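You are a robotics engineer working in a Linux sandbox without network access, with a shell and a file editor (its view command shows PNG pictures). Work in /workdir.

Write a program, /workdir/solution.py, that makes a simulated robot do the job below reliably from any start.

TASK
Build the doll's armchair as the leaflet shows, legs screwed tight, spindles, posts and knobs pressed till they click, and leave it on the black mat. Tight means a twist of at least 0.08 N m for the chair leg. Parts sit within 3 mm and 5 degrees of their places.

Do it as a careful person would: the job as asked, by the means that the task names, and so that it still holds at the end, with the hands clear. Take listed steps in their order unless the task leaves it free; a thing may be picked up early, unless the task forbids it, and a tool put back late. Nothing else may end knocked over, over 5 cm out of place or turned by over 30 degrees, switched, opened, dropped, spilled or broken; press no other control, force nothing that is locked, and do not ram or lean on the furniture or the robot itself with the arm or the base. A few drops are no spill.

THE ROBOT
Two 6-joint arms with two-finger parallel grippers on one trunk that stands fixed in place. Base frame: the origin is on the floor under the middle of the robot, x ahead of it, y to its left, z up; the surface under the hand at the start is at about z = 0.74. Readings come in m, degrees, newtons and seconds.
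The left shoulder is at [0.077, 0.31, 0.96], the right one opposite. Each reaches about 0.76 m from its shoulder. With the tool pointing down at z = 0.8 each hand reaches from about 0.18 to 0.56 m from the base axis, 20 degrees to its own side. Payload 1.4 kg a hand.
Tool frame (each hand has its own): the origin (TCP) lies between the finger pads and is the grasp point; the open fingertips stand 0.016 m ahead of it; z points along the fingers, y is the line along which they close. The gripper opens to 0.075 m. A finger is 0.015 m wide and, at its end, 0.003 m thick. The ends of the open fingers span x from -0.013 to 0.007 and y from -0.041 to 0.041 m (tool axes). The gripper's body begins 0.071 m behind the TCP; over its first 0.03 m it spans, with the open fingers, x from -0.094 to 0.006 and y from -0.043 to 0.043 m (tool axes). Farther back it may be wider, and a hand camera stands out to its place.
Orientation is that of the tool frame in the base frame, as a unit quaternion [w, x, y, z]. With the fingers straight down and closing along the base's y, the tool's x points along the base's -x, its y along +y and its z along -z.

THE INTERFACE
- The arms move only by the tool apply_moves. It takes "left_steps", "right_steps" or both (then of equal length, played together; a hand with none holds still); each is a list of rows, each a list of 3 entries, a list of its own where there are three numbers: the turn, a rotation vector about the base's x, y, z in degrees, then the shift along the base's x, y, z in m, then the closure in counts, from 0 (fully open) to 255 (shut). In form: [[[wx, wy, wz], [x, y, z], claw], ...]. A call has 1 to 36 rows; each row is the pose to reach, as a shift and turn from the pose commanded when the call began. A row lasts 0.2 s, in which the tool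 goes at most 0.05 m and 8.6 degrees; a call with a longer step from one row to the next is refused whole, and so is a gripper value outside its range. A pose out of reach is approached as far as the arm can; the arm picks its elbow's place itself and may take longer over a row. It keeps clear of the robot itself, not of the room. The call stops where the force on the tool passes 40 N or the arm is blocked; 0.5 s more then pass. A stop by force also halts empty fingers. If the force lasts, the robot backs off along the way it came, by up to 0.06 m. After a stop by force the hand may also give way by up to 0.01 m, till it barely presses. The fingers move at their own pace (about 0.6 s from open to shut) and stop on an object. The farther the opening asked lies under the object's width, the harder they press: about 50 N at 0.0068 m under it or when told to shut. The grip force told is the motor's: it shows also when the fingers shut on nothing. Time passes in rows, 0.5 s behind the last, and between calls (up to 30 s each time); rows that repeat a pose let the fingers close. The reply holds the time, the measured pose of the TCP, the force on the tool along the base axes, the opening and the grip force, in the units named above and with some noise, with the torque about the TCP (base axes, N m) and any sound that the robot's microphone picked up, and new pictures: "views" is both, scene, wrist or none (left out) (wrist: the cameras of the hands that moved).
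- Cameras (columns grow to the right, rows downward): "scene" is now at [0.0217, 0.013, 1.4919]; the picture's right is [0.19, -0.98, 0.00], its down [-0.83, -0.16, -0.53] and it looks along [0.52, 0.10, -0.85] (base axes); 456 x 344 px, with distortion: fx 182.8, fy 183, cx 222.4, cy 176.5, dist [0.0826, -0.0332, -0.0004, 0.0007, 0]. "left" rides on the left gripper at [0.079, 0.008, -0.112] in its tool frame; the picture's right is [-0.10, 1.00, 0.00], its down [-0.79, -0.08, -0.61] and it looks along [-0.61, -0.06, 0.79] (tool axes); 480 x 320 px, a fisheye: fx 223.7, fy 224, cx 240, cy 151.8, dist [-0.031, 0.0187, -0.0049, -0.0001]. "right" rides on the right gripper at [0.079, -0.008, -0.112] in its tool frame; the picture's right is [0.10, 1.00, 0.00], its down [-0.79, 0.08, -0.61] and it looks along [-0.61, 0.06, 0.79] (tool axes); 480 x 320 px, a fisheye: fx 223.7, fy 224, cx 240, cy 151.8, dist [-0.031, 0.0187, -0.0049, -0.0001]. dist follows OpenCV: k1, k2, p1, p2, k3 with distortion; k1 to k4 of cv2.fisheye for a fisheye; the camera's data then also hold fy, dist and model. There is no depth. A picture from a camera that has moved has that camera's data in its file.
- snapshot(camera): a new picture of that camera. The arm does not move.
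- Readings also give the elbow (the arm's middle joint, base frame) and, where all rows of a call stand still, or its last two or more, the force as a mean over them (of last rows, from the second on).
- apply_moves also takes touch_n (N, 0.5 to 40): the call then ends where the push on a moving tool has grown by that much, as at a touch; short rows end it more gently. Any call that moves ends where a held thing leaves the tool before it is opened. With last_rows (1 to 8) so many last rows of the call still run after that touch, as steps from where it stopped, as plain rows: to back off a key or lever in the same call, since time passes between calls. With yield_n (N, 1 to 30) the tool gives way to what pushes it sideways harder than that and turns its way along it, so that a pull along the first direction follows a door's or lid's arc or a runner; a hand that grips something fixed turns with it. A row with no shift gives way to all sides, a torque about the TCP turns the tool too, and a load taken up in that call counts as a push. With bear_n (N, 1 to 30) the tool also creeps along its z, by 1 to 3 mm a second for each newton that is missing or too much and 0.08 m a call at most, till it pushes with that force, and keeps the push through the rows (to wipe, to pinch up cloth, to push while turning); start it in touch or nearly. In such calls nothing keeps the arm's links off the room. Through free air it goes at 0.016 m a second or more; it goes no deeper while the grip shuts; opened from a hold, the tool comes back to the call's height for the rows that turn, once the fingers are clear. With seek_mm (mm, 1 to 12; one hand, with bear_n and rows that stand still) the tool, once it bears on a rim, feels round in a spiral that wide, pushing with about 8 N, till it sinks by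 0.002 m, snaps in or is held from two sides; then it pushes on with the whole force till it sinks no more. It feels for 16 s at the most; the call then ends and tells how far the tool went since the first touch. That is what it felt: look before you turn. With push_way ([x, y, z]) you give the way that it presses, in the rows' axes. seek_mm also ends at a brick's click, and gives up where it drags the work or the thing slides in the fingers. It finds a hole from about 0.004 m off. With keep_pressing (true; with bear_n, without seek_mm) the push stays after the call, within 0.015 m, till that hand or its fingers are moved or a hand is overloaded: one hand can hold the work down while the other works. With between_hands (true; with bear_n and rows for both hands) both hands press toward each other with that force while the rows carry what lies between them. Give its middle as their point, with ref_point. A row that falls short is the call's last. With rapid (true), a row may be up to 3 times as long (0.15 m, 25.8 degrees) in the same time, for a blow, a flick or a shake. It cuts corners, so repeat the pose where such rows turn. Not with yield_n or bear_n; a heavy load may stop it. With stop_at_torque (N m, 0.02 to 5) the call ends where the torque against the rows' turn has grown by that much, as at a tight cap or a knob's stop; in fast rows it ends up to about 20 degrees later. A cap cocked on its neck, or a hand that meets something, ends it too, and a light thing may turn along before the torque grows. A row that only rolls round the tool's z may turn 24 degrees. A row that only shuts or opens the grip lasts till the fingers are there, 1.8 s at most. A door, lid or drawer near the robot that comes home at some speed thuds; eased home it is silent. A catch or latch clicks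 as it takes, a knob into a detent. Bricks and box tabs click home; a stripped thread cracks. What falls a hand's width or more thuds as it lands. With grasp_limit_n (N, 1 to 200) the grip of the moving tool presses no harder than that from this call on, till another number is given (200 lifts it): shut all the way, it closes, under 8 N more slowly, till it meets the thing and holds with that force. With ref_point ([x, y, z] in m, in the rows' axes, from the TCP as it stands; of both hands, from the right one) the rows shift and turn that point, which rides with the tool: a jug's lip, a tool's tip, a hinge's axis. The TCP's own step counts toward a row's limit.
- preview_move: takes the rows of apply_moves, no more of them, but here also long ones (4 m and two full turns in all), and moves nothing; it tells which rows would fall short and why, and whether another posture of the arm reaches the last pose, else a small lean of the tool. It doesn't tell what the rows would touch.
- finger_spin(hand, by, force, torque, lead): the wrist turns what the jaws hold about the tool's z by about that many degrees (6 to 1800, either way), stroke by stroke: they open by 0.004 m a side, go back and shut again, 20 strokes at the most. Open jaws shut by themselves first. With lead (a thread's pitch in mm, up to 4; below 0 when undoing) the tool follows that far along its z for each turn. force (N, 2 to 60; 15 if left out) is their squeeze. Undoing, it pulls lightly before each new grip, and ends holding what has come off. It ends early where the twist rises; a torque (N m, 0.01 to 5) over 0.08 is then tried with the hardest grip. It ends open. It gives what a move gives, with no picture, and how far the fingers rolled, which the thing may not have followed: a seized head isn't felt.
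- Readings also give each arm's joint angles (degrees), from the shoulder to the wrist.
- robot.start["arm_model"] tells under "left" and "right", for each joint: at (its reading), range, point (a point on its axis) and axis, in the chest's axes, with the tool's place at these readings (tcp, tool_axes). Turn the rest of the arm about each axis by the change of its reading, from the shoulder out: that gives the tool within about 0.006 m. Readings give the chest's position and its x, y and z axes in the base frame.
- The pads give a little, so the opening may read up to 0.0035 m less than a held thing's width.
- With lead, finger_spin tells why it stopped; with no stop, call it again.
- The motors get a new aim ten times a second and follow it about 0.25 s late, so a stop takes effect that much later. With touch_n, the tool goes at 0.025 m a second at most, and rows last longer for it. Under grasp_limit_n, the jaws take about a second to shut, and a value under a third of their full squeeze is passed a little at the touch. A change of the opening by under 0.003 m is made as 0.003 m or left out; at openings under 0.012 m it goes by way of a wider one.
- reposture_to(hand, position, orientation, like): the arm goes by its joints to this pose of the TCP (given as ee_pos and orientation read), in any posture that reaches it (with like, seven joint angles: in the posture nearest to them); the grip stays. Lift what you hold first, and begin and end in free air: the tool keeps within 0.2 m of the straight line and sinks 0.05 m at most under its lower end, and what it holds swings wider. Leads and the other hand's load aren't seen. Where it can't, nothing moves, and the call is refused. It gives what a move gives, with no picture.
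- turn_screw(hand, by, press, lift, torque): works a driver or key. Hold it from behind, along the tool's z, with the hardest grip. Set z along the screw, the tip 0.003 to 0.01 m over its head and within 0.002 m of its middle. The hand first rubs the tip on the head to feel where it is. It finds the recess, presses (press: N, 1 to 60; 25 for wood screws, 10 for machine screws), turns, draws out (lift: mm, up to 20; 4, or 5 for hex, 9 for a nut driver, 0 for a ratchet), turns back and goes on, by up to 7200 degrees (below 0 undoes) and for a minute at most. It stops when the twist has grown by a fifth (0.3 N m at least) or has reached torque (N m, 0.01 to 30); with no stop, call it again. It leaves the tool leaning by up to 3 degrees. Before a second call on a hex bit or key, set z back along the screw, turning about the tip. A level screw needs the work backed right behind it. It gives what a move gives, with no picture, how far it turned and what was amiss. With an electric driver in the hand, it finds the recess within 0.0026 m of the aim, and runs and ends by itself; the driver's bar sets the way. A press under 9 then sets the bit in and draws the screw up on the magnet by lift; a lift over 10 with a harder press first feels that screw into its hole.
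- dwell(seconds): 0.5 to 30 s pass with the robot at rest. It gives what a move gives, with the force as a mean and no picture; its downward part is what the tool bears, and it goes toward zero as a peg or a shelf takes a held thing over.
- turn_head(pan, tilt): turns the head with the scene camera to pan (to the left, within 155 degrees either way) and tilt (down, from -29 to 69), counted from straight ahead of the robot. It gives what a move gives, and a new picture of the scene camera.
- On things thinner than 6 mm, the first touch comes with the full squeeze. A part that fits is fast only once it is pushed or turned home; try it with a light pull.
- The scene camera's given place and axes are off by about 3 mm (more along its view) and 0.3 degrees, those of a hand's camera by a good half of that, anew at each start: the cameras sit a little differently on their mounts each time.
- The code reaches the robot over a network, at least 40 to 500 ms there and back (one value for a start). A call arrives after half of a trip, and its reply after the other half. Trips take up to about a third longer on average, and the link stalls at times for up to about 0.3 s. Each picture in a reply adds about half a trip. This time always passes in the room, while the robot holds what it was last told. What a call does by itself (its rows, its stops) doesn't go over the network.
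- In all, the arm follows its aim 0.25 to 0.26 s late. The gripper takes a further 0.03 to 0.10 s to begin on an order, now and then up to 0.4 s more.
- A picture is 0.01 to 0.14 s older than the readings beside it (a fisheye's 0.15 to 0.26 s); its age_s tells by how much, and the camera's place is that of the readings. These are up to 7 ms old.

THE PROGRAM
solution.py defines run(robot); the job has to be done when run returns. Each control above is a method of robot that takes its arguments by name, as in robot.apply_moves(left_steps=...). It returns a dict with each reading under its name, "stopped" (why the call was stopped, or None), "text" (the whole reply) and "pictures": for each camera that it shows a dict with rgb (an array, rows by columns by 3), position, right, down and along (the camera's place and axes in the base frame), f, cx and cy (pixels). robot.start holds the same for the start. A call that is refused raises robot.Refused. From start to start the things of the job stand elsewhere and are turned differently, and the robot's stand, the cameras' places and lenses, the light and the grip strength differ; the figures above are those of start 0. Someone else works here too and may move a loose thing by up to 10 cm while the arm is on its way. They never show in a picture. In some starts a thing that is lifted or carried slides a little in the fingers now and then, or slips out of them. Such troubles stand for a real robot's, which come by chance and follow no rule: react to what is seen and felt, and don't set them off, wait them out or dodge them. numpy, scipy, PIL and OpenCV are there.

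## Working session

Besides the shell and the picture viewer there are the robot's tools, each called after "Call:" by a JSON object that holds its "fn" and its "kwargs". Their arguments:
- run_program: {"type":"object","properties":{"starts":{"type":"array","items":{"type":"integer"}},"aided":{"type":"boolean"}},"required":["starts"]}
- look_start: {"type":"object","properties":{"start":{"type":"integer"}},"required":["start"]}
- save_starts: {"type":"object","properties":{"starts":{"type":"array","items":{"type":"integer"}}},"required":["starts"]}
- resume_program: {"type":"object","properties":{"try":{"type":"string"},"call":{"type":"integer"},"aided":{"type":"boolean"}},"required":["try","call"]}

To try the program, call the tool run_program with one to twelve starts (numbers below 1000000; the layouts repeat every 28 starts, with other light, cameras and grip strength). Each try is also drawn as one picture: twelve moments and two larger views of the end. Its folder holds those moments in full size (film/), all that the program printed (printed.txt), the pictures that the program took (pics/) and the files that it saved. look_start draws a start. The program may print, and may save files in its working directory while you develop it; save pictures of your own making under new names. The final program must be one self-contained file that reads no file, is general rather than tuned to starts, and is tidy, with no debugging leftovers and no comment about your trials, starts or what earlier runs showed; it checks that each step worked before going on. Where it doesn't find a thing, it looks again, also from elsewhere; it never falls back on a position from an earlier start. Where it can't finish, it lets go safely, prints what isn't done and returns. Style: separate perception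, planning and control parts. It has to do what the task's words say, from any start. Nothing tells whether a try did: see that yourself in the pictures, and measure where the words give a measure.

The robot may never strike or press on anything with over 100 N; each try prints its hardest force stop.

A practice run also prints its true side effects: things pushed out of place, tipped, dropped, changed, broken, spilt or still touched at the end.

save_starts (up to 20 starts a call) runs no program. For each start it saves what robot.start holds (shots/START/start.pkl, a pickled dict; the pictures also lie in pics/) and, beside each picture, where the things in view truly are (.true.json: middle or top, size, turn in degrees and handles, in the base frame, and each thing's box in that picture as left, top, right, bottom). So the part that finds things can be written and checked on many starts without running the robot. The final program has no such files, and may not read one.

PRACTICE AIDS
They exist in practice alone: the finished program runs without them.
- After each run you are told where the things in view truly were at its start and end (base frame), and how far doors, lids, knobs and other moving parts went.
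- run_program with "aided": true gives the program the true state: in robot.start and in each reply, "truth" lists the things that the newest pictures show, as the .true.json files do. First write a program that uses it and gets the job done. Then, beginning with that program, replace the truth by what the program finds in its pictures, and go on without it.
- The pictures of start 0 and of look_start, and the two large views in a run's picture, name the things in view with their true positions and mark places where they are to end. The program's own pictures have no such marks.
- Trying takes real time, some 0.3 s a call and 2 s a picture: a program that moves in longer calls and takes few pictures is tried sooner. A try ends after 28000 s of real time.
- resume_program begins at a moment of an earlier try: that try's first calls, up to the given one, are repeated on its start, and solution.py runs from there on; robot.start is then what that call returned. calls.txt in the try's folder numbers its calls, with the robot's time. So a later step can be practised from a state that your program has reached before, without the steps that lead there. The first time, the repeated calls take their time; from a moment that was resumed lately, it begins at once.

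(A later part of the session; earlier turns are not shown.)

```bash
cd /workdir; cat src/f_grasping.py
```

```text
# ======================================================================================
# Planning: how to hold each part, where to set it down for a new grip, and where to look from.
# ======================================================================================

BACK_OFF = 0.048
LIFT = 0.035
FINGER_GAP = 0.009
RELEASE_GAP = 0.005
REGRIP_COST = 3.0
AWKWARD = 1.0
GOOD_ENOUGH = 0.25


class Grip(NamedTuple):
    """The tool's pose on a part. A grip that is not square to the part serves only to move it to a better place."""
    pose: np.ndarray
    width: float
    cost: float
    square: bool = True


class Site(NamedTuple):
    """Where a part is taken or left: its pose, how far it must rise to be free, and the fingers' gap to it."""
    pose: np.ndarray
    lift: float
    gap: float = FINGER_GAP
    cost: float = 0.0


class Move(NamedTuple):
    """One carry. The poses are the part's, turned about its axis to suit the grip."""
    hand: Hand
    grip: Grip
    source: Site
    target: Site
    last: bool


def grip_on(point, width, cost, lean, bearing=0, pad=(-2, 0, 4)):
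    """The tool, leaning from a part's -z towards a bearing, with a point of its pads at a point of the part."""
    return Grip(tool_pose(millimetres(point), bearing, lean) @ pose(-millimetres(pad)), width / 1000, cost)


def rod_grips(name, *holds):
    """Grips round a turned part. A hold is a height, a cost and some leans; the steep leans are for a part that lies."""
    shape, grips = SHAPES[name][0], []
    for height, cost, leans in holds:
        radius = 1000 * shape.radius_at(height / 1000)
        for lean in leans:
            pad = (-1, 0, 18 - radius if abs(lean) >= 60 else 4)
            grips.append(grip_on((0, 0, height), 2 * radius, cost + (abs(lean - 10) / 50) ** 2, lean, pad=pad))
    housing = Thing("housing", HOUSING, np.eye(4))
    return [grip for grip in grips if housing.clearance(carry(inverse(grip.pose), shape.probes[:, :3])).min() > 0.008]


def board_grips(points, width, bearings, leans):
    """Grips across a board, with the fingertips just above its underside."""
    return [grip_on((x, y, 2.5 + 16 * math.cos(math.radians(lean)) + 5 * math.sin(math.radians(abs(lean)))), width,
                    cost + (abs(lean - 10) / 50) ** 2, lean, bearing, pad=(0, 0, 0))
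            for x, y, cost in points for lean in leans for bearing in bearings]


GRIPS = {"leg": rod_grips("leg", (56, 0, (0, 15, 30, 45, 60, 90, -90))),
         "spindle": rod_grips("spindle", (118, 0, (-20, 10, 20, 30, 40, 50, 60)), (60, 0.3, (70, 90, -90))),
         "tall post": rod_grips("tall post", (132, 0, (-20, 10, 20, 30, 40, 50, 60)), (85, 0.3, (70, 90, -90))),
         "short post": rod_grips("short post", (64, 0, (-20, 10, 20, 30, 40, 50, 60)), (38, 0.3, (70, 90, -90))),
         "arm": board_grips([(-8, 0, 0), (-28, 0, 1), (22, 0, 1), (-48, 0, 2), (48, 0, 2)], 28, (0, 180), (-20, 0, 20, 30, 37, 43, 49)),
         "crest": board_grips([(0, 0, 0)] + mirrored([(0, 30, 1), (0, 62, 2)]), 20, (90,), (-20, 0, 20, 30, 40, 49, 60)),
         "knob": [grip_on((0, 0, 10.5), 19, ((abs(lean) - 50) / 50) ** 2, lean, pad=(-1, 0, 11 if abs(lean) <= 60 else 8.5))
                  for lean in (30, 45, 60, 75, 90, 105, 120, -60, -75, -90, -105)]}
SPINS = {name: turns(2, np.arange(0, 360, SYMMETRY[name] or 15)) for name in SHAPES}


def strain(hand, q):
    """How awkward a posture is; infinite if the arm cannot take it. Postures in which there has just been trouble count as awkward."""
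    free = leeway(q)
    awkward = 3 / np.maximum(free, 1) + 0.15 * (q[..., 5] / 90) ** 2 + 0.3 * (q[..., 4] / 70) ** 2
    for shunned in hand.shunned:
        awkward += np.exp(-((q - shunned) ** 2).sum(-1) / 15 ** 2)
    return np.where(free > 2, awkward, np.inf)


def tightness(room):
    return np.where(room > 0.001, 0.004 / np.maximum(room, 0.001), np.inf)


def stations(tools, lift):
    """For tool poses at a site: those, the poses backed off along the fingers, and the lifted ones."""
    return np.array([tools, tools @ shift(z=-BACK_OFF / 2), tools @ shift(z=-BACK_OFF), shift(z=lift / 2) @ tools, shift(z=lift) @ tools])


def posture_cost(hand, q):
    """What the postures at the stations of a site cost. At the site itself, the joints need room for corrections."""
    return strain(hand, q).max(0) + (5 / leeway(q[0]).clip(1)) ** 2


def rough_cost(hand, tools, lift):
    """About what it costs to take or leave a part with these tool poses if nothing is in the way."""
    lowest = carry(tools, millimetres([(98, 0, -100), (-94, 0, -63), (0, 43, -63), (0, -43, -63), (0, 0, 14)]))[..., 2].min(-1)
    cost = np.full(len(tools), np.inf)
    on = lowest > TABLE
    cost[on] = posture_cost(hand, hand.rough_joints(stations(tools[on], lift)[::2])) + tightness(0.03)
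    return cost


def best_hold(world, part, hand, grip, site):
    """The cost of holding a part like this at a site, and the site with the turn of the part and the gap that suit best."""
    poses = site.pose @ SPINS[part.name]
    poses, best = poses[np.isfinite(rough_cost(hand, poses @ grip.pose, site.lift))], (np.inf, site)
    tools = stations(poses @ grip.pose, site.lift)
    rough = posture_cost(hand, hand.joints_for(tools)) + tightness(0.03) if len(poses) else []
    for gap, extra in ((site.gap, 0), (0.45 * site.gap, 1.0)):
        if len(poses) and best[0] > rough.min() + extra:
            space = Space(world, hand, grip.width + 2 * gap, world.assembly(part), others=[], bare=True)
            room = space.clearance_at(tools.reshape(-1, 4, 4)).reshape(tools.shape[:2]).min(0)
            cost = rough + extra + tightness(room) - tightness(0.03)
            best = min(best, (cost.min(), site._replace(pose=poses[cost.argmin()], gap=gap)), key=lambda hold: hold[0])
    return best


def resting_places(world, part):
    """Free places on the bench where a part may be set down, in all its turns: the handiest ones, and some near where it is."""
    shape, sites = part.shapes[0], []
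    things = [thing for thing in world.surroundings() if thing not in (part, world.mat, world.bench, world.border)]
    spots = vec([(x, y, TABLE + 0.01) for x in np.arange(0.255, 0.6, 0.035) for y in np.arange(-0.42, 0.43, 0.035)])
    off_mat = np.abs(carry(inverse(world.station.T), spots)[:, :2]).max(1) - MAT_SIDE / 2
    spots = spots[world.on_bench(spots, max(shape.radius + 0.02, 0.06)) & (np.abs(off_mat) > min(shape.radius, 0.02))]
    room = np.min([np.linalg.norm(spots[:, None, :2] - carry(thing.T, thing.probes[:, :3])[:, :2], axis=-1).min(1)
                   for thing in things], axis=0) - shape.radius
    costs = 0.02 / np.maximum(room + 0.03, 0.001) + np.abs(spots[:, 0] - 0.35) + np.abs(np.abs(spots[:, 1]) - 0.15)
    for i in np.union1d(np.argsort(costs)[:28], np.argsort(costs + 10 * np.linalg.norm(spots - part.middle, axis=1))[:8]):
        for rest in RESTS[part.name][:3 if part.name in ("leg", "knob") else 1]:
            for yaw in np.arange(0, 360, 360 if upright_turning(part, rest) else 30):
                sites.append(Site(shift(*spots[i, :2], world.floor_at(spots[i])) @ turn(z=yaw) @ rest, LIFT, cost=costs[i]))
    room = clearance(carry_probes(np.array([site.pose for site in sites]), part.probes), things)
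    return [site for site, free in zip(sites, room) if free > 0.018]


def askew_grips(world, hand, part):
    """The freest grips from above on a part that lies hemmed in, whichever way it points."""
    size, along = np.ptp(part.probes[:, :3], axis=0).max(), part.T[:3, :3] @ part.lengthwise
    points = [part.middle + share * size * along for share in ((-0.25, 0, 0.25) if size > 0.05 else (0,))]
    attitudes = list(itertools.product(range(-150, 151, 10), (-30, -20, -10, 0, 5, 10, 15, 20, 25, 35, 45), (0, 5, -5, 10, -10)))
    tools = np.array([tool_pose(point, bearing, lean) @ turn(x=aslant) @ shift(-0.002) for point in points for bearing, lean, aslant in attitudes])
    tips = millimetres(mirrored([(5, 18, 16), (-5, 18, 16)]))
    rise = world.floor_at(part.middle) + 0.002 - carry(tools, tips)[..., 2].min(1)
    tools[:, :3, 3] += tools[:, :3, 2] * (rise / tools[:, 2, 2])[:, None]
    balls = carry_probes(inverse(tools) @ part.T, part.probes)
    widths = 2 * ((np.abs(balls[..., 1]) + balls[..., 3]) * (np.abs(balls[..., 0] + 0.004) < 0.013)).max(1)
    shallow = np.maximum(carry(inverse(tools), part.middle[None])[:, 0, 2] - 0.010, 0)
    risks = 10 * np.abs(tools[:, 2, 1]) + (shallow / 0.0015) ** 2
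    cost = np.where(widths < 0.048, rough_cost(hand, tools, LIFT) + risks, np.inf)
    tools, widths, risks, cost = (values[np.isfinite(cost)] for values in (tools, widths, risks, cost))
    if len(tools):
        space = Space(world, hand, np.median(widths) + FINGER_GAP, [part], others=[], bare=True)
        cost += tightness(space.clearance_at(stations(tools, LIFT)[::2].reshape(-1, 4, 4)).reshape(3, -1).min(0))
    return [Grip(inverse(part.T) @ tools[i], widths[i], 4 + 2 * risks[i], False) for i in np.argsort(cost)[:4] if np.isfinite(cost[i])]


class Holds:
    """What it costs to hold a part in each way at some sites, the first being where it is. Guesses are made exact as needed."""

    def __init__(self, world, part):
        self.world, self.part, held = world, part, part.state == "held"
        self.options = [(part.parent, part.grip._replace(pose=inverse(part.local), cost=0))] if held else []
        self.options += [(hand, grip) for hand in world.hands for grip in GRIPS[part.name]]
        if part.state == "loose":
            self.options += [(hand, grip) for hand in world.hands for grip in askew_grips(world, hand, part)]
        self.sites, self.costs, self.exact = [], np.zeros((len(self.options), 0)), {}
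        self.add([Site(part.T, LIFT)])
        if held:
            self.costs[0, 0], self.costs[1:, 0], self.exact[0, 0] = -1, np.inf, self.sites[0]

    def add(self, sites):
        """Take up more sites. Gives their numbers."""
        poses = np.array([site.pose for site in sites])[:, None] @ SPINS[self.part.name]
        guesses = [rough_cost(hand, (poses @ grip.pose).reshape(-1, 4, 4), sites[0].lift).reshape(len(sites), -1).min(1)
                   + grip.cost / 2 + GOOD_ENOUGH for hand, grip in self.options]
        self.sites, self.costs = self.sites + sites, np.hstack([self.costs, guesses])
        return np.arange(len(self.sites))[-len(sites):]

    def are_exact(self, *entries):
        """Whether the costs of these pairs of option and site are exact. If not, one more of them is made so."""
        for option, site in entries:
            if (option, site) not in self.exact:
                cost, self.exact[option, site] = best_hold(self.world, self.part, *self.options[option], self.sites[site])
                self.costs[option, site] = cost + self.options[option][1].cost / 2
                return False
        return True

    def move(self, option, site, last):
        return Move(*self.options[option], self.exact[option, 0], self.exact[option, site], last)

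    def direct(self, *sites):
        """The least cost of keeping one grip at these sites, and that option."""
        while True:
            total = self.costs[:, sites].sum(1)
            if not np.isfinite(total.min()) or self.are_exact(*[(total.argmin(), site) for site in sites]):
                return total.min(), total.argmin()

    def detour(self, places, target=None, limit=np.inf):
        """The best carry to a place from which a new grip leads on, to a target if one is given; None if that costs over a limit."""
        distances = [length(origin(place.pose) - self.part.position) for place in places]
        risks = np.outer([1 if grip.square else 20 for _, grip in self.options], distances)
        extra, places = vec([place.cost for place in places]), self.add(places)
        while True:
            there = self.costs[:, :1] + self.costs[:, places] + risks
            onward = self.costs[:, places] + (0 if target is None else self.costs[:, [target]])
            total = there.min(0) + np.minimum(onward.min(0), 30 + extra) + extra
            best = total.argmin()
            first, second = there[:, best].argmin(), onward[:, best].argmin()
            if total[best] >= limit:
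                return None
            if self.are_exact((first, 0), (second, target or 0), (first, places[best]), (second, places[best])):
                return self.move(first, places[best], False)


def plan_carry(world, part, target):
    """The first carry on the best way to a site: straight there, or by a place for a new grip. A held part keeps its grip."""
    holds = Holds(world, part)
    target = holds.add([target])[0]
    holds.costs[[not grip.square for _, grip in holds.options], target] = np.inf
    cost, option = holds.direct(0, target)
    if cost > REGRIP_COST + 2 and np.isfinite(holds.direct(target)[0]):
        if move := holds.detour(resting_places(world, part), target, cost - REGRIP_COST):
            return move
    if np.isfinite(cost):
        return holds.move(option, target, True)
    if part.state == "held":
        return Move(part.parent, part.grip, Site(part.T, LIFT), Site(part.taken_from, LIFT), False)
    raise Stuck(f"no way to bring the {part.name} to its place", part)


def plan_clearing(world, part):
    """A carry to a better place for a loose part that the built chair would make hard to get at; None if that is of no use."""
    holds, later = Holds(world, part), world.foreseen()
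    if part.state != "held" and not Holds(later, part).direct(0)[0] > holds.direct(0)[0] + 1.5:
        return None
    later.parts += [other for other in world.parts if other not in later.parts]
    return holds.detour([place for place in resting_places(later, part) if length(origin(place.pose) - world.station.position) > 0.22])


def viewpoint(world, hand, point, others=None, distance=0.2, across=None, part=None):
    """A free tool pose from which a hand's camera sees a point, or a part that is there; if a direction is given, from across that."""
    tools, costs = [], []
    for bearing, elevation, aside, reach in itertools.product(range(-120, 121, 15), (20, 35, 50, 65, 80), (-25, 0, 25), (0.85, 1.1, 1.4)):
        T = tool_pose((0, 0, 0), bearing + aside, max(72 - elevation, 2))
        sight = tool_pose((0, 0, 0), bearing, 90 - elevation)[:3, 2]
        tools.append(pose(point - distance * reach * sight - carry(T, origin(hand.camera.local))) @ T)
        alike = 0 if across is None else math.cos(math.radians(bearing - heading(across))) ** 2
        costs.append(2 * reach + 1.5 * alike + abs(elevation - 40) / 50 + abs(aside) / 200)
    tools = np.array(tools)
    q = hand.rough_joints(tools)
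    costs += strain(hand, q) + np.maximum(45 - np.nan_to_num(q[:, 2]), 0) / 15 + 0.3 * np.linalg.norm(origin(tools) - hand.position, axis=1)
    costs[origin(tools)[:, 2] < TABLE + 0.055] = np.inf
    space = Space(world, hand, others=others)
    hiding = [thing for thing in space.obstacles if part not in thing.lineage() and thing.clearance(point[None])[0] > 0.001]
    around, best, most = point + np.outer(np.linspace(-0.005, 0.009, 5), (0, 0, 1)), None, 0
    for some in np.array_split(np.argsort(costs), 25):
        some = some[np.isfinite(costs[some])]
        for T in tools[some][space.clearance_at(tools[some]) > 0.02] if len(some) else []:
            count = in_sight(origin(T @ hand.camera.local), around, hiding).sum()
            if count == len(around):
                return T
            if count > most:
                best, most = T, count
    return best


def plan_strokes(world, leg):
    """The hand, the grip and the widest range of turns in which a leg on its stud can be turned."""
    angles, plans = np.arange(0, 360, 5), []
    for hand, grip in itertools.product(world.hands, GRIPS["leg"][:4]):
        tools = leg.T @ turns(2, angles) @ grip.pose
        q = hand.rough_joints(np.array([tools, tools @ shift(z=-0.02)]))
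        free = (leeway(q) > 4).all(0) & (np.abs(q[0, :, 4]) < 65) & (q[0, :, 2] > 44)
        space = Space(world, hand, grip.width + 2 * FINGER_GAP, [leg], others=[], bare=True)
        free[free] = space.clearance_at(tools[free]) > 0.012
        for first in np.flatnonzero(free & ~np.roll(free, 1)):
            span = angles[np.roll(free, -first).argmin() - 1]
            used = min(span, 170)
            plans.append((used / (1 + grip.cost), hand, grip, angles[first] + (span + used) / 2, used))
    for _, hand, grip, first, span in sorted(plans, key=lambda plan: -plan[0]):
        angles = [angle for angle in np.arange(first, first - span - 1, -5)
                  if leeway(hand.joints_for(leg.T @ turn(z=angle) @ grip.pose)) > 3]
        runs = np.split(angles, np.flatnonzero(np.diff(angles) < -5) + 1)
        run = max(runs, key=len)
        if len(run) > max(4, span / 10):
            return hand, grip, run[0], run[0] - run[-1]
    raise Stuck("no room to turn a leg")


# ======================================================================================
# Planning: turning the chair over. By a leg it is laid on its side; by the seat's edge it is stood up.
# ======================================================================================

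CHAIR_MIDDLE = millimetres(0, 0, -20)
CHAIR_WEIGHT = 3.3
HOVER = 0.015
FORK_OPENING = 0.04
SIDES = (0, 90, 180, 270)


# Ways to hold the chair by a leg: the height on the leg, how far out on the pads, the lean, and the torque that the pads bear.
LEG_HOLDS = [(54, 4, lean, 0.14) for lean in (-60, -45, 45, 60)] + [(14, 9, lean, 0.22) for lean in (-45, -30, 40, 50)]


class Turnover(NamedTuple):
    """A carry of the chair along a path of its poses. If it is stood up, it ends on two feet, tipped by some degrees."""
    cost: float
    hand: Hand
    grip: Grip
    path: np.ndarray
    tipped: float = 0.0


def cheapest(options):
    return sorted((option for option in options if np.isfinite(option.cost)), key=lambda option: option.cost)


def hovering(world, rotations, middles):
    """Poses of the chair, turned like this and with its middle over these points, in which it just touches the mat."""
    balls = world.balls(world.chair)
    poses = rotations.copy()
    poses[..., :2, 3] = middles[..., :2] - (rotations[..., :3, :3] @ CHAIR_MIDDLE)[..., :2]
    poses[..., 2, 3] = MAT_TOP - (rotations[..., 2, :3] @ balls[:, :3].T - balls[:, 3]).min(-1)
    return poses


def turnover_paths(world, rotvec, ends, swivels, swivel_first):
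    """Paths on which the chair turns about one of its own axes, swivels about the vertical and comes to end points."""
    share = np.linspace(0, 1, 13)
    moved, tipped = np.clip([2.4 * share - 0.2, 2 * share - 1] if swivel_first else [1.2 * share - 0.1] * 2, 0, 1)
    start = carry(world.chair.T, CHAIR_MIDDLE)
    tips = np.array([pose(rotation=world.chair.T[:3, :3]) @ turn(*rotvec * part) for part in tipped])
    paths = hovering(world, turns(2, np.outer(swivels, moved)) @ tips, start + (ends - start)[:, None] * moved[:, None])
    paths[:, 0] = world.chair.T
    paths[:, 1:-1, 2, 3] += HOVER + 0.025 * (1 - tipped[1:-1]) * swivel_first
    return paths


def path_costs(hand, grip, paths):
    """How awkward it is to carry the chair along each of some paths."""
    q = hand.rough_joints(np.concatenate([paths[:, :1] @ grip.pose @ shift(z=-BACK_OFF), paths @ grip.pose], 1))
    steps = np.abs(np.diff(q, axis=1)).max((1, 2))
    return strain(hand, q).max(1) + (6 / leeway(q).min(1).clip(1)) ** 2 + np.where(steps < 50, steps / 100, np.inf)


def swinging_torques(grip, paths):
    """The greatest torque with which the chair's weight swings it between the pads, on each of some paths."""
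    return CHAIR_WEIGHT * np.abs(np.cross(carry(inverse(grip.pose), CHAIR_MIDDLE), (paths @ grip.pose)[..., 2, :3])[..., 1]).max(1)


def is_free(world, option, exits):
    """Whether the hand and the chair touch nothing on a path, nor the hand when it is backed off at some of its poses."""
    space = Space(world, option.hand, option.grip.width + 2 * FINGER_GAP, world.assembly(world.chair), others=[], bare=True)
    tools = option.path @ option.grip.pose
    if space.clearance_at(np.concatenate([tools, tools[exits] @ shift(z=-BACK_OFF)])).min() < 0.006:
        return False
    room = clearance(carry_probes(option.path, world.balls(world.chair)), space.obstacles)
    return room[1:].min() > min(0.01, room[0] - 0.001)


def stances(world):
    """Upright poses of the chair with all its feet on the mat, and how hard the rest of the job is in each."""
    offsets = np.linspace(-0.044, 0.044, 9)
    middles = vec([world.station.position + (x, y, 0) for x in offsets for y in offsets])
    yaws = turns(2, np.arange(-75, 61, 15))
    poses = hovering(world, np.repeat(yaws, len(middles), 0), np.tile(middles, (len(yaws), 1)))
    feet = carry(inverse(world.station.T) @ poses, millimetres([(x, y, 0) for x, y in STUDS]))
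    edge = MAT_SIDE / 2 - np.abs(feet[..., :2]).max((1, 2))
    poses, costs = poses[edge > 0.016][::2], 0.02 / edge[edge > 0.016][::2]
    for seating in sum(UPPER_SEATINGS[1:], []):
        places, hardness = (poses @ seating.pose)[:, None] @ SPINS[seating.name][::3], []
        for hand, grip in itertools.product(world.hands, GRIPS[seating.name]):
            if grip.cost < AWKWARD:
                cost = rough_cost(hand, (places @ grip.pose).reshape(-1, 4, 4), seating.mouths[0] + 0.02)
                hardness.append(cost.reshape(len(poses), -1).min(1) + grip.cost + 2 * (hand is not world.hand_for(seating.name)))
        costs += np.min(hardness, axis=0).clip(0, 20) / 2
    return poses, costs


def lying_side(chair):
    """For the chair on its side: the bearing, in its own axes, of the seat's edge that is uppermost."""
    return 90 * round(heading(chair.T[2, :3]) / 90) % 360


def tipped_back(side, angle):
    """The upright chair, in its own axes, tipped so that one side rises and the feet of the other stay down."""
    return turn_about(turn(z=side)[:3, :3] @ millimetres(-70 if side % 180 else -63, 0, -118), turn(z=side - 90)[:3, 0] * angle)


def lowering(chair, tool, side, tipped):
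    """The chair's pose on its four feet, and the tool's way there while the raised edge of the seat rests on one finger."""
    poses = chair @ inverse(tipped_back(side, tipped)) @ np.array([tipped_back(side, angle) for angle in np.linspace(tipped, 0, 4)])
    edge = carry(poses, turn(z=side)[:3, 0][None] * 0.08 + (0, 0, -0.018))[:, 0]
    return poses[-1], [shift(z=tipped / 5000) @ pose(point - edge[0]) @ tool for point in edge[1:]]


def landings(world, goals, side):
    """The free ways to set the chair on two feet by one edge of its seat, the best first. Their paths are the last pose alone."""
    rim, (poses, costs), options = turn(z=side) @ shift(0.074 if side % 180 else 0.067, 0, -0.009), goals, []
    for hand in world.hands:
        space = Space(world, hand, FORK_OPENING, world.assembly(world.chair), others=[], bare=True)
        for slant, roll, tipped in itertools.product((-20, 0, 20), (90, -90), (12, 20, 24)):
            grip, tilt = Grip(rim @ turn(z=slant) @ turn(y=-90) @ turn(z=roll), 0.018, abs(slant) / 40), tipped_back(side, tipped)
            low = lowering(tilt, tilt @ grip.pose, side, tipped)[1][-1]
            tools = poses[:, None] @ np.array([tilt @ grip.pose, low, low @ shift(z=-0.035)])
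            cost = costs + grip.cost + tipped / 30 + strain(hand, hand.rough_joints(tools)).max(1)
            some = np.argsort(cost)[:min(30, np.isfinite(cost).sum())]
            room = space.clearance_at(tools[some].reshape(-1, 4, 4)).reshape(-1, 3).min(1)
            options += [Turnover(cost[i] + extra, hand, grip, poses[i:i + 1] @ tilt, tipped)
                        for i, extra in zip(some, 2 * tightness(room - 0.004))]
    return cheapest(options)


def plan_standing(world, ways, tried=120):
    """How to stand up the chair that lies on its side, by one of the first so many landings; None if there is no way."""
    options = []
    for way in ways[:tried]:
        end = way.path[-1]
        rotvec = swing(end[2, :3], world.chair.T[2, :3])
        swivels = wrap(heading(end[:3, 0]) - heading((world.chair.T @ turn(*rotvec))[:3, 0])) + vec(0, 360, -360)
        swivels = swivels[np.abs(swivels) < 215]
        paths = turnover_paths(world, rotvec, np.tile(carry(end, CHAIR_MIDDLE), (len(swivels), 1)), swivels, True)
        costs = way.cost + path_costs(way.hand, way.grip, paths) / 2 + np.abs(swivels) / 300
        options += [way._replace(cost=cost, path=path) for cost, path in zip(costs, paths)]
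    return next((option for option in cheapest(options)[:tried // 3] if is_free(world, option, [0])), None)


def leg_carries(world, legs, rotvec):
    """Free ways, the best first, to take the chair by one of some legs to the mat's middle, tipping it about an axis of its own."""
    ends, swivels = map(vec, zip(*[(world.station.position + (x, y, 0), swivel) for x in (-0.035, 0, 0.035) for y in (-0.035, 0, 0.035)
                                   for swivel in range(-60, 61, 20)]))
    paths = turnover_paths(world, rotvec, ends, swivels, not rotvec.any())
    costs = np.abs(swivels) / 100 + 8 * np.linalg.norm(origin(paths[:, -1])[:, :2] - world.station.position[:2], axis=1)
    options, reached, upright = [], [], world.chair.T[2, 2] > 0
    for leg, hand in itertools.product(legs, world.hands):
        space = Space(world, hand, 0.023 + 2 * FINGER_GAP, [world.occupant(leg)], others=[], bare=True)
        for (height, depth, lean, bearable), bearing in itertools.product(LEG_HOLDS, range(0, 360, 15)):
            grip = grip_on((0, 0, height), 23, 0.3 * (lean < 0), lean + 180 * upright, bearing, (-2, 0, depth))
            grip = grip._replace(pose=leg.pose @ grip.pose)
            if space.clearance_at(stations(world.chair.T @ grip.pose, 0)[:3]).min() > 0.006:
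                risks = np.clip(6 * (swinging_torques(grip, paths) / bearable - 0.7), 0, 4)
                options += [Turnover(cost, hand, grip, path)
                            for cost, path in zip(costs + risks + grip.cost + path_costs(hand, grip, paths), paths)]
    for option in cheapest(options)[:400 * len(legs)]:
        if not any(np.allclose(option.path[-1], end) for end in reached) and is_free(world, option, [0, -1]):
            reached.append(option.path[-1])
            yield option


def plan_from(world, carried, plan, *arguments):
    """A plan for the chair as it will lie after some carry."""
    now, world.chair.local = world.chair.local, carried.path[-1]
    onward = plan(world, *arguments)
    world.chair.local = now
    return onward


def plan_laying(world, ways):
    """How best to lay the upturned chair on its side, given the landings for each side; None if there is no way.

    The chair hangs from the leg that its weight tightens.
    """
    plans = []
    for side in sorted((side for side in ways if ways[side]), key=lambda side: ways[side][0].cost):
        if plans and min(plan.cost for plan in plans) < ways[side][0].cost + 2:
            break
        downward, axis = turn(z=side + 180)[:3, 0], turn(z=side + 90)[:3, 0]
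        leg = min(LEG_SEATINGS, key=lambda seating: origin(seating.pose) @ (downward - axis))
        for tried, option in enumerate(leg_carries(world, [leg], axis * SIDE_ANGLE), 1):
            onward = plan_from(world, option, plan_standing, ways[side])
            plans += [option._replace(cost=option.cost + onward.cost)] if onward else []
            if tried == 12 or onward and tried >= 4:
                break
    return min(plans, key=lambda plan: plan.cost, default=None)


def plan_shifting(world, ways):
    """How to move the upturned chair to where it can be laid on its side; None if there is no way."""
    options = itertools.islice(leg_carries(world, LEG_SEATINGS, np.zeros(3)), 25)
    return next((option for option in options if plan_from(world, option, plan_laying, ways)), None)


def plan_turnover(world):
    """The next carry that brings the chair nearer to standing on the mat."""
    goals, upward = stances(world), world.chair.T[2, 2]
    if upward < -0.9:
        ways = {side: landings(world, goals, side) for side in SIDES}
        turnover = plan_laying(world, ways) or plan_shifting(world, ways)
    elif upward < 0.9:
        turnover = plan_standing(world, landings(world, goals, lying_side(world.chair)), 900)
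    else:
        turnover = next(leg_carries(world, LEG_SEATINGS, np.zeros(3)), None)
    if turnover is None:
        raise Stuck("no way to stand the chair on the mat")
    return turnover
```

```bash
cd /workdir; cat tools/t94.py; cat src/a_geometry.py
```

```text
exec(open('/workdir/tools/libd.py').read())
import resource
def rss(): return resource.getrusage(resource.RUSAGE_SELF).ru_maxrss // 1024
n, job = loads(open(sorted(glob.glob(f'runs/{sys.argv[1]}/ck/*.pkl'))[0],'rb').read())
w = job.world; print('rss', rss())
for part in w.parts[1:]:
    if part.state == 'loose':
        t = time.time(); m = plan_clearing(w, part); print(part.name, len(part.probes), m is not None, '%.1f s' % (time.time()-t), 'rss', rss(), flush=True)
import contextlib
import copy
import itertools
import math
import re
from functools import cached_property
from typing import NamedTuple

import cv2
import numpy as np
from scipy.ndimage import gaussian_filter1d, maximum_filter1d
from scipy.sparse.csgraph import dijkstra
from scipy.spatial import ConvexHull
from scipy.spatial.transform import Rotation


# ======================================================================================
# Geometry: poses are 4 x 4 matrices, lengths are metres, angles are degrees.
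# ======================================================================================

def vec(*values):
    return np.array(values[0] if len(values) == 1 else values, float)


def unit(v):
    return v / (np.linalg.norm(v, axis=-1, keepdims=True) + 1e-12)


def length(v):
    return float(np.linalg.norm(v))


def wrap(angle, period=360.0):
    return (angle + period / 2) % period - period / 2


def pose(position=(0, 0, 0), rotation=None):
    out = np.eye(4)
    out[:3, 3] = position
    if rotation is not None:
        out[:3, :3] = rotation
    return out


def shift(x=0.0, y=0.0, z=0.0):
    return pose((x, y, z))


def rotation_of(rotvec):
    return cv2.Rodrigues(np.radians(vec(rotvec)))[0]


def rotvec_of(rotation):
    return np.degrees(Rotation.from_matrix(rotation).as_rotvec())


def turn(x=0.0, y=0.0, z=0.0):
    return pose(rotation=rotation_of((x, y, z)))


def turn_about(point, rotvec):
    return pose(point) @ turn(*rotvec) @ pose(-vec(point))


def inverse(T):
    return np.linalg.inv(T)


def carry(T, points):
    """Points moved by a pose, or by each of a stack of poses."""
    return np.asarray(points, float) @ T[..., :3, :3].swapaxes(-1, -2) + (T[:3, 3] if T.ndim == 2 else T[..., None, :3, 3])


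def origin(T):
    return T[..., :3, 3].copy()


def heading(direction):
    return math.degrees(math.atan2(direction[1], direction[0]))


def angle_between(a, b):
    return math.degrees(math.acos(np.clip(unit(a) @ unit(b), -1, 1)))


def swing(a, b):
    """The shortest rotation vector that turns direction a into direction b."""
    return unit(np.cross(a, b)) * angle_between(a, b)


def blend(A, B, share):
    rotvec = rotvec_of(B[:3, :3] @ A[:3, :3].T)
    return pose(origin(A) + share * (origin(B) - origin(A)), rotation_of(share * rotvec) @ A[:3, :3])


def gap(A, B):
    """Distance and angle between two poses."""
    return length(origin(A) - origin(B)), length(rotvec_of(B[:3, :3] @ A[:3, :3].T))


def twist_of(T):
    return np.r_[np.radians(rotvec_of(T[:3, :3])), T[:3, 3]]


def pose_of(twist):
    """The pose for a twist, or for each of a stack."""
    out = np.tile(np.eye(4), twist.shape[:-1] + (1, 1))
    out[..., :3, :3] = Rotation.from_rotvec(twist[..., :3].reshape(-1, 3)).as_matrix().reshape(twist.shape[:-1] + (3, 3))
    out[..., :3, 3] = twist[..., 3:]
    return out


def spread(tilt=0.0, yaw=0.0, xy=0.0, z=0.0):
    """Square root of a pose covariance, in the pose's own axes."""
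    return np.diag(np.r_[np.radians([tilt, tilt, yaw]), xy, xy, z])


def seen_from(T, doubt):
    """The root of a pose covariance, carried from a frame's axes over to those of a pose T in that frame."""
    back = T[:3, :3].T
    return np.block([[back, np.zeros((3, 3))], [back @ np.cross(np.eye(3), origin(T)).T, back]]) @ doubt


class Frame:
    """An uncertain pose, given relative to a parent frame or to the robot's base."""

    def __init__(self, local, doubt=None, parent=None):
        self.local, self.doubt, self.parent = local, doubt, parent

    @property
    def T(self):
        return self.local if self.parent is None else self.parent.T @ self.local

    @property
    def position(self):
        return origin(self.T)

    def lineage(self):
        return [self] + (self.parent.lineage() if self.parent else [])

    def attach(self, parent):
        T = self.T
        self.parent, self.local = parent, T if parent is None else inverse(parent.T) @ T


class Solid:
    """A convex solid, given by its corners."""

    def __init__(self, corners, material=None):
        self.corners, self.material = vec(corners), material
        self.hull = ConvexHull(self.corners)
        self.planes = np.unique(self.hull.equations.round(7), axis=0)
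        self.centre = (self.corners.min(0) + self.corners.max(0)) / 2
        self.radius = np.linalg.norm(self.corners - self.centre, axis=1).max()

    def range_along(self, eye, rays):
        """Distance from the eye at which each ray enters the solid; infinite if it misses."""
        height = self.planes[:, :3] @ eye + self.planes[:, 3]
        rate = rays @ self.planes[:, :3].T
        crossing = -height / np.where(np.abs(rate) < 1e-9, 1e-9, rate)
        enter = np.where(rate < 0, crossing, 0).max(1)
        leave = np.where(rate >= 0, crossing, np.inf).min(1)
        return np.where(enter < leave, enter, np.inf)

    def clearance(self, points):
        return (points @ self.planes[:, :3].T + self.planes[:, 3]).max(-1)

    @cached_property
    def probes(self):
        """Balls (x, y, z, radius) that stand for the solid in tests for collisions."""
        pitch = max(0.005, self.radius / 6)
        points = [self.corners]
        for a, b, c in self.corners[self.hull.simplices]:
            n = int(2 * max(length(b - a), length(c - a)) / pitch) + 1
            points.append([a + (b - a) * i / n + (c - a) * j / n for i in range(n + 1) for j in range(n + 1 - i)])
        points = np.vstack(points)
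        kept = np.unique(np.round(points / pitch), axis=0, return_index=True)[1]
        points = points[np.union1d(kept, np.arange(len(self.corners)))]
        return np.c_[points, np.zeros(len(points))]

    def outline(self, eye, pitch):
        """Points along the edges that the eye sees, about pitch radians apart, and the edges' directions."""
        seen = self.hull.equations @ np.r_[eye, 1] > 0
        rim = zip(*np.nonzero(seen[:, None] & ~seen[self.hull.neighbors]))
        return [line_samples(*self.corners[np.delete(self.hull.simplices[face], k)], eye, pitch) for face, k in rim]


def line_samples(a, b, eye, pitch):
    count = int(length(b - a) / (pitch * min(length(a - eye), length((a + b) / 2 - eye), length(b - eye))) + 0.5)
    points = a + np.outer((np.arange(count) + 0.5) / max(count, 1), b - a)
    return points, np.tile(unit(b - a), (count, 1))


def ring_samples(centre, radius, eye, pitch):
    count = int(np.clip(2 * np.pi * radius / (0.6 * pitch * length(centre - eye)), 6, 24))
    around = np.arange(count) * 2 * np.pi / count
    outward = np.c_[np.cos(around), np.sin(around), np.zeros(count)]
    return centre + radius * outward, np.cross([0, 0, 1], outward)


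def mirrored(points):
    """Points together with their images across the plane y = 0."""
    return [(p[0], side * p[1], *p[2:]) for p in points for side in (1, -1)]


def oblong(x, y):
    return mirrored([(x / 2, y / 2), (-x / 2, y / 2)])


class Board(Solid):
    """A flat convex board, in millimetres."""

    def __init__(self, plan, bottom, top, material):
        plan = vec(plan) / 1000
        plan = plan[ConvexHull(plan).vertices]
        self.thickness = (top - bottom) / 1000
        self.faces = {side: np.c_[plan, np.full(len(plan), z / 1000)] for side, z in ((1, top), (-1, bottom))}
        super().__init__(np.vstack(list(self.faces.values())), material)

    def outline(self, eye, pitch):
        top = self.faces[1]
        walls = np.cross(np.roll(top, -1, 0) - top, [0, 0, 1])
        wall_seen = ((eye - top) * walls).sum(1) > 0
        edges = []
        for side, face in self.faces.items():
            face_seen = (eye[2] - face[0, 2]) * side > 0
            for i in range(len(face)):
                thin = self.thickness < 0.003 and (side > 0) == wall_seen[i]
                if (face_seen or wall_seen[i]) and not thin:
                    edges.append(line_samples(face[i], face[(i + 1) % len(face)], eye, pitch))
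        for i in np.flatnonzero(wall_seen != np.roll(wall_seen, 1)):
            edges.append(line_samples(self.faces[-1][i], top[i], eye, pitch))
        return edges


class Turning:
    """A lathe-turned solid about a z axis; the profile lists (z, radius) in millimetres."""

    def __init__(self, profile, material, foot=(0, 0, 0)):
        self.z, self.r = vec(profile).T / 1000
        self.material, self.foot = material, vec(foot) / 1000
        self.centre = self.foot + (0, 0, (self.z[0] + self.z[-1]) / 2)
        self.radius = math.hypot((self.z[-1] - self.z[0]) / 2, self.r.max())

    def radius_at(self, z):
        return np.interp(z, self.z, self.r, left=-1, right=-1)

    def range_along(self, eye, rays):
        eye = eye - self.foot
        level = (rays[:, :2] ** 2).sum(1) + 1e-12
        nearest = -(rays[:, :2] @ eye[:2]) / level
        climb = np.where(np.abs(rays[:, 2]) < 1e-9, 1e-9, rays[:, 2])
        ends = np.sort((self.z[[0, -1]] - eye[2]) / climb[:, None], axis=1)
        half = self.r.max() / np.sqrt(level)
        first, last = np.maximum(nearest - half, ends[:, 0]), np.minimum(nearest + half, ends[:, 1])
        ranges = first[:, None] + (last - first)[:, None] * np.linspace(0.01, 0.99, 11)
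        points = eye + rays[:, None] * ranges[..., None]
        inside = np.hypot(points[..., 0], points[..., 1]) < self.radius_at(points[..., 2])
        return np.where(inside & (last > first)[:, None] & (ranges > 0), ranges, np.inf).min(1)

    def clearance(self, points):
        points = points - self.foot
        z = np.clip(points[..., 2], self.z[0], self.z[-1])
        radial = np.hypot(points[..., 0], points[..., 1]) - self.radius_at(z)
        beyond = np.abs(points[..., 2] - z)
        return np.where(beyond > 0, np.hypot(np.maximum(radial, 0), beyond), radial)

    @cached_property
    def probes(self):
        z = np.linspace(self.z[0], self.z[-1], int((self.z[-1] - self.z[0]) / 0.004) + 2)
        radii = np.minimum(self.radius_at(z), np.minimum(z - z[0], z[-1] - z) + 0.001)
        rims = [(self.r[end] * math.cos(a), self.r[end] * math.sin(a), self.z[end], 0)
                for end in (0, -1) for a in np.arange(8) * np.pi / 4]
        return np.vstack([np.c_[0 * z, 0 * z, z, radii], rims]) + np.r_[self.foot, 0]

    def outline(self, eye, pitch):
        eye = eye - self.foot
        step = 0.7 * pitch * length(eye + self.foot - self.centre)
        z = np.arange(self.z[0] + step / 2, self.z[-1], step)
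        piece = np.searchsorted(self.z, z) - 1
        slope = (np.diff(self.r) / np.maximum(np.diff(self.z), 1e-9))[piece]
        radius = self.radius_at(z)
        cosine = (radius + slope * (eye[2] - z)) / (length(eye[:2]) + 1e-9)
        on = np.abs(cosine) < 0.95
        edges = []
        for side in (1, -1):
            around = math.atan2(eye[1], eye[0]) + side * np.arccos(cosine[on])
            outward = np.c_[np.cos(around), np.sin(around), np.zeros(on.sum())]
            edges.append((outward * radius[on, None] + np.outer(z[on], (0, 0, 1)),
                          unit(outward * slope[on, None] + (0, 0, 1))))
        for end, side in ((0, -1), (-1, 1)):
            points, tangents = ring_samples(vec(0, 0, self.z[end]), self.r[end], eye, pitch)
            face_seen = (eye[2] - self.z[end]) * side > 0
            on = (((eye - points)[:, :2] * points[:, :2]).sum(1) > 0) != face_seen
            edges.append((points[on], tangents[on]))
        return [(points + self.foot, tangents) for points, tangents in edges]


class Mark:
    """A flat patch on a face, in millimetres. It shows only from the side that its normal points to."""

    probes = np.zeros((0, 4))

    def __init__(self, centre, normal, radius, material):
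        self.normal, self.radius, self.material = vec(normal), radius / 1000, material
        self.centre = (centre + 0.02 * self.normal) / 1000

    def range_along(self, eye, rays):
        ranges = (self.centre - eye) @ self.normal / np.minimum(rays @ self.normal, -1e-9)
        return np.where(self.covers(eye + rays * ranges[:, None] - self.centre) & (ranges > 0), ranges, np.inf)

    def outline(self, eye, pitch):
        return self.rim(eye, pitch) if unit(eye - self.centre) @ self.normal > 0.25 else []


class Hole(Mark):
    """The mouth of a hole in a face that looks up (side +1) or down (side -1)."""

    def __init__(self, x, y, z, radius, side):
        super().__init__((x, y, z), (0, 0, side), radius, "hole")

    def covers(self, offsets):
        return np.linalg.norm(offsets, axis=1) < self.radius

    def rim(self, eye, pitch):
        return [ring_samples(self.centre, self.radius, eye, pitch)]


class Inlay(Mark):
    """A level strip on the front or the back face."""

    def __init__(self, x, z, width, height):
        super().__init__((x, 0, z), (np.sign(x), 0, 0), math.hypot(width, height) / 2, "gold")
        self.half = vec(1, width, height) / 2000

    def covers(self, offsets):
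        return (np.abs(offsets) < self.half).all(1)

    def rim(self, eye, pitch):
        return [line_samples(*self.centre + self.half * [(0, -1, side), (0, 1, side)], eye, pitch) for side in (1, -1)]


class Thing(Frame):
    """A rigid thing made of solids."""

    def __init__(self, name, shapes, local, doubt=None, parent=None):
        super().__init__(local, doubt, parent)
        self.name, self.shapes = name, shapes

    @property
    def probes(self):
        return np.vstack([shape.probes for shape in self.shapes])

    def clearance(self, points):
        points = carry(inverse(self.T), points)
        return np.min([shape.clearance(points) for shape in self.shapes if len(shape.probes)], axis=0)


def carry_probes(T, probes):
    centres = carry(T, probes[:, :3])
    return np.concatenate([centres, np.broadcast_to(probes[:, 3:], centres.shape[:-1] + (1,))], -1)
```

```bash
cd /workdir; cat src/b1_models.py src/b2_kinematics.py
```

```text
# ======================================================================================
# Models of the kit, the workplace and the hands. Shapes are in millimetres.
# Every part goes on along its own -z. The seat's origin is the middle of its top; x runs to its back.
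# ======================================================================================

TABLE = 0.74
MAT_TOP = TABLE + 0.002
MAT_SIDE = 0.25
BENCH_SPAN = vec([(-0.225, -0.48), (0.48, 0.48)])

# Log ratios of red to green and of green to blue, and a quarter of the log brightness, all against the bench.
TINTS = {"bench": (0, 0, 0), "mat": (0.18, -0.22, -0.1), "border": (0.38, 0.1, 0.11), "rack": (0.41, 0.13, 0.03),
         "paper": (0.24, -0.17, 0.05), "maple": (0.36, 0.1, 0.07), "cherry": (0.63, 0.11, 0.03),
         "walnut": (0.52, 0.14, -0.11), "robot": (0.19, -0.16, -0.15), "steel": (0.23, -0.18, 0.08),
         "gold": (0.33, -0.02, 0.2)}


def millimetres(*values):
    return vec(*values) / 1000


def through(x, y, bottom, top, radius):
    return [Hole(x, y, top, radius, 1), Hole(x, y, bottom, radius, -1)]


STUDS = mirrored([(-55.5, 64), (58.5, 64)])
SPINDLE_HOLES = [(53, 30), (53, 0), (53, -30)]
TALL_POST_HOLES = mirrored([(53, 64)])
SHORT_POST_HOLES = mirrored([(-35, 64)])
POST_FOOT = [(0, 3.7), (12, 3.7), (12.01, 8.9), (18, 8.9), (21.5, 6.3), (28, 8.1), (36, 9), (44, 8.5), (56.5, 6.2), (62, 8.4), (66, 8.8)]

SHAPES = {
    "seat": [Board(mirrored([(-75, 71.5), (-63.3, 84), (64.6, 80), (75, 69.6)]), -18, 0, "cherry")]
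    + [Turning([(-29, 2), (-18, 2)], "steel", (x, y, 0)) for x, y in STUDS]
    + [Hole(x, y, 0, 3.1, 1) for x, y in SPINDLE_HOLES] + [Hole(x, y, 0, 4.2, 1) for x, y in TALL_POST_HOLES + SHORT_POST_HOLES],
    "leg": [Turning([(0, 11.8), (20, 11.6), (24.5, 8.2), (29.5, 10.2), (35, 8.2), (44, 10.1), (52, 11.7), (60, 11.9),
                     (72, 9.8), (83, 7.6), (87, 9), (100, 6.7)], "maple")],
    "spindle": [Turning([(0, 2.5), (12, 2.5), (12.01, 4.7), (22, 5.6), (28, 4.3), (45, 5.9), (60, 6.4), (72, 5.9), (90, 4.2),
                         (97, 5.2), (104, 4.3), (125, 3.7), (145, 3.1), (145.01, 2.6), (156, 2.6)], "walnut")],
    "tall post": [Turning(POST_FOOT + [(66.01, 6), (146, 6), (146.01, 4), (184, 4)], "maple")],
    "short post": [Turning(POST_FOOT + [(66.01, 4), (82, 4)], "maple")],
    "arm": [Board(mirrored([(-63.7, 8), (-56, 15), (56.5, 12.6), (63.7, 7)]), 0, 14, "cherry")]
    + through(-39.5, 0, 0, 14, 4.3) + through(48.5, 0, 0, 14, 6.2),
    "crest": [Board(mirrored([(-10, 76.3), (-6.3, 80), (6.3, 80), (10, 76.3)]), 0, 26, "cherry")]
    + through(0, 64, 0, 26, 4.4) + through(0, -64, 0, 26, 4.4) + [Inlay(x, 18, 86, 6) for x in (-10, 10)],
    "knob": [Turning([(0, 8), (3, 9.1), (7, 9.5), (11, 9.3), (15, 8.3), (19, 5.9), (24, 1.8)], "walnut"), Hole(0, 0, 0, 4.5, -1)],
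}

# The least turn about its z that leaves a part as it was; zero for a turned part.
SYMMETRY = {name: 0 if isinstance(shapes[0], Turning) else 180 if name == "crest" else 360 for name, shapes in SHAPES.items()}


class Seating(NamedTuple):
    """A place on the chair: what goes there, its pose when home, and the heights above that at which it may catch on a rim."""
    name: str
    pose: np.ndarray
    mouths: np.ndarray


def seatings(name, places, height, *mouths, turned=0):
    return [Seating(name, pose(millimetres(x, y, height)) @ turn(x=turned), millimetres(mouths)) for x, y in places]


LEG_SEATINGS = seatings("leg", STUDS, -18, 11, turned=180)
UPPER_SEATINGS = [seatings("spindle", SPINDLE_HOLES, -12, 12), seatings("tall post", TALL_POST_HOLES, -12, 12),
                  seatings("short post", SHORT_POST_HOLES, -12, 12), seatings("arm", mirrored([(4.5, 64)]), 54, 118, 80, 16),
                  seatings("crest", [(53, 0)], 134, 38, 10), seatings("knob", TALL_POST_HOLES, 160, 12)]


def lying(name, foot, head):
    """The pose of a turned part that rests on its side, touching at two heights of its profile."""
    shape = SHAPES[name][0]
    (low, high), (wide, narrow) = millimetres(foot, head), shape.radius_at(millimetres(foot, head))
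    return on_table(name, turn(y=90 + math.degrees(math.atan2(wide - narrow, high - low))))


def resting(balls, middle, T):
    """Something made of balls and turned like this, resting on the plane z = 0 with its middle over the origin."""
    balls = carry_probes(T, balls)
    return shift(*-carry(T, middle)[:2], -(balls[:, 2] - balls[:, 3]).min()) @ T


def on_table(name, T):
    return resting(SHAPES[name][0].probes, SHAPES[name][0].centre, T)


# The ways in which each part can lie on the bench, and how far the chair has turned over when it lies on its side.
SIDE_ANGLE = 96.0
RESTS = {"leg": [lying("leg", 5, 60), on_table("leg", np.eye(4))],
         "spindle": [lying("spindle", 60, 97)],
         "tall post": [lying("tall post", 66, 146), lying("tall post", 36, 66)],
         "short post": [lying("short post", 16, 66)],
         "arm": [on_table("arm", np.eye(4)), on_table("arm", turn(x=90))],
         "crest": [on_table("crest", turn(y=angle)) for angle in (0, 90, -90, 180)],
         "knob": [lying("knob", 6, 9), on_table("knob", np.eye(4)), on_table("knob", turn(y=110))]}

# A rack: its middle from the mat's middle, its size, the height of the rods' feet, their pitch, and the rods.
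RACKS = [((110, 256), (52, 221, 28), 6, 56, ["leg"] * 4),
         ((0, -235), (36, 128, 20), 8, 46, ["spindle"] * 3),
         ((110, -260), (44, 188, 20), 8, 48, ["tall post"] * 2 + ["short post"] * 2)]

MAT = [Board(oblong(250, 250), 0, 2, "mat")]
CHAIR_ROOM = [Turning([(0, 120), (100, 135), (190, 135), (200, 115), (300, 115)], None)]
BENCH = [Board(mirrored([(-210.5, 464.5), (465, 464.5)]), -1, 0, "bench")]
BENCH_BORDER = [Board(mirrored([(-225, 480), (480, 480)]), -30, -0.2, "border")]
BEYOND_BENCH = [Board(mirrored([(-225, 495), (480, 495)]), -2, -0.4, "border"), Board(mirrored([(-270, 540), (480, 540)]), -2, -0.6, "bench")]
NEIGHBOURS = [Board([(x, side * y) for x in (-300, 700) for y in (545, 1000)], -30, 30, None) for side in (1, -1)]
LEAFLET = [Solid(millimetres(mirrored([(0, 212, 0), (152, 212, 263), (170, 212, 0)])), "paper")]
PEDESTAL = [Board(mirrored([(-70, 405), (157, 405)]), 600, 893, "robot"), Turning([(893, 40), (1450, 25)], "robot", (-40, 0, 0))]


def finger_shapes(side):
    """One finger, in the tool's axes, with its pad in the plane y = 0."""
    knuckle = [(5, -0.5, -8), (5, 6.9, -8), (-22, -0.5, -8), (-22, 6.9, -8)]
    root = [(x, y, -50.7) for x in (5, -65) for y in (3.3, 24.5)]
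    tip = [(x, y, 16) for x in (5, -5.3) for y in (0, 2.9)] + [(-13.3, 0, 7.7), (-13.3, 3.9, 7.7)]
    carrier = [(x, y, z) for x in (5, -90) for y in (3.3, 25) for z in (-58, -71)]
    return [Solid(millimetres(corners) * (1, side, 1), "robot") for corners in (tip + knuckle, knuckle + root, root + carrier)]


FINGERS = {side: finger_shapes(side) for side in (1, -1)}
HOUSING = [Board(mirrored([(-94, 43), (6, 43)]), -92, -63, "robot"), Turning([(-200, 30), (-92, 30)], "robot", (-44, 0, 0))]
CAMERA = [Board(mirrored([(64, 22), (98, 22)]), -135, -100, "robot"), Board(mirrored([(-20, 12), (64, 12)]), -135, -112, "robot")]

# The arm's links: the number of the joint that carries each, its place there, and its shapes.
LINKS = [(1, np.eye(4), [Turning([(-40, 42), (305, 42)], "robot")]),
         (2, shift(z=0.06) @ turn(y=90), [Turning([(-45, 48), (30, 48), (50, 33), (210, 33), (220, 42), (285, 42)], "robot")]),
         (3, shift(z=0.025) @ turn(y=90), [Turning([(0, 40), (74, 40)], "robot")]),
         (3, shift(0.074), [Turning([(-35, 36), (100, 38)], "robot")])]


# ======================================================================================
# The arms' kinematics. Joints: base yaw, shoulder, elbow, wrist pitch, wrist yaw, roll.
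# ======================================================================================

UPPER_ARM = 0.264
FOREARM = (0.245, 0.060)
WRIST_LINK = 0.074
WRIST_IN_TOOL = vec(-0.044, 0, -0.1663)
TOOL_AT_REST = np.array([[0.0, 0, 1], [0, 1, 0], [-1, 0, 0]])
JOINT_AXES = (2, 1, 1, 1, 2, 0)
JOINT_LIMITS = vec([(-100, 100), (-88, 118), (2, 175), (-88, 88), (-88, 88), (-118, 118)])


def tool_pose(position, bearing=0.0, lean=0.0, roll=0.0):
    """A tool pose that leans from straight down towards a bearing, and is then rolled about its own z."""
    return pose(position) @ turn(z=bearing) @ turn(y=180 - lean) @ turn(z=roll)


def turns(axis, angles):
    """A stack of turns about one axis."""
    out = np.tile(np.eye(4), np.shape(angles) + (1, 1))
    i, j = (axis + 1) % 3, (axis + 2) % 3
    out[..., i, i] = out[..., j, j] = np.cos(np.radians(angles))
    out[..., j, i] = np.sin(np.radians(angles))
    out[..., i, j] = -out[..., j, i]
    return out


def leeway(q):
    """How many degrees the joints keep from their limits, and the arm from being stretched out."""
    free = np.minimum(q - JOINT_LIMITS[:, 0], JOINT_LIMITS[:, 1] - q).min(-1)
    return np.nan_to_num(np.minimum(free, (q[..., 2] - 24) / 2), nan=-90)


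class Linkage:
    """One arm. Its methods take single poses or joint vectors as well as stacks of them."""

    def __init__(self, side):
        self.sign = 1 if side == "left" else -1
        self.foot = vec(0.06, 0.3 * self.sign, 0.96)
        self.offsets = [pose(self.foot), shift(0.02), shift(z=UPPER_ARM) @ turn(y=-90),
                        shift(FOREARM[0], 0, FOREARM[1]), shift(WRIST_LINK), np.eye(4)]
        self.flange = pose(rotation=TOOL_AT_REST) @ pose(-WRIST_IN_TOOL)

    def links(self, q):
        """The frames at the six joints, and at the tool."""
        steps = [offset @ turns(axis, q[..., i]) for i, (offset, axis) in enumerate(zip(self.offsets, JOINT_AXES))]
        return list(itertools.accumulate(steps + [self.flange], np.matmul))

    def tool(self, q):
        return self.links(q)[-1]

    def jacobian(self, q):
        """The tool's turn and shift, in base axes, for a radian of each joint."""
        links = self.links(q)
        axes = np.stack([link[..., :3, k] for link, k in zip(links, JOINT_AXES)], -1)
        levers = np.stack([origin(links[-1]) - origin(link) for link in links[:6]], -1)
        return np.concatenate([axes, np.cross(axes, levers, axis=-2)], -2)

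    def joints(self, T):
        """The joint angles for a tool pose; not a number if the arm is too short. Limits are not checked."""
        wrist = T[..., :3, :3] @ WRIST_IN_TOOL + origin(T) - self.foot
        base = np.arctan2(wrist[..., 1], wrist[..., 0])
        hand = turns(2, -np.degrees(base))[..., :3, :3] @ T[..., :3, :3] @ TOOL_AT_REST.T
        pitch = np.pi / 2 + wrap(np.arctan2(-hand[..., 2, 0], hand[..., 0, 0]) - np.pi / 2, 2 * np.pi)
        out = np.hypot(wrist[..., 0], wrist[..., 1]) - 0.02 - WRIST_LINK * np.cos(pitch)
        up = wrist[..., 2] + WRIST_LINK * np.sin(pitch)
        forearm = math.hypot(*FOREARM)
        cosine = (out ** 2 + up ** 2 - UPPER_ARM ** 2 - forearm ** 2) / (2 * UPPER_ARM * forearm)
        bend = np.arccos(np.where(np.abs(cosine) < 1, cosine, np.nan))
        shoulder = np.arctan2(out, up) - np.arctan2(forearm * np.sin(bend), UPPER_ARM + forearm * np.cos(bend))
        elbow = bend + math.atan2(FOREARM[1], FOREARM[0])
        yaw, roll = np.arcsin(np.clip(hand[..., 1, 0], -1, 1)), np.arctan2(-hand[..., 1, 2], hand[..., 1, 1])
        return np.degrees(np.stack([base, shoulder, elbow, pitch - shoulder - elbow + np.pi / 2, yaw, roll], -1))
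```

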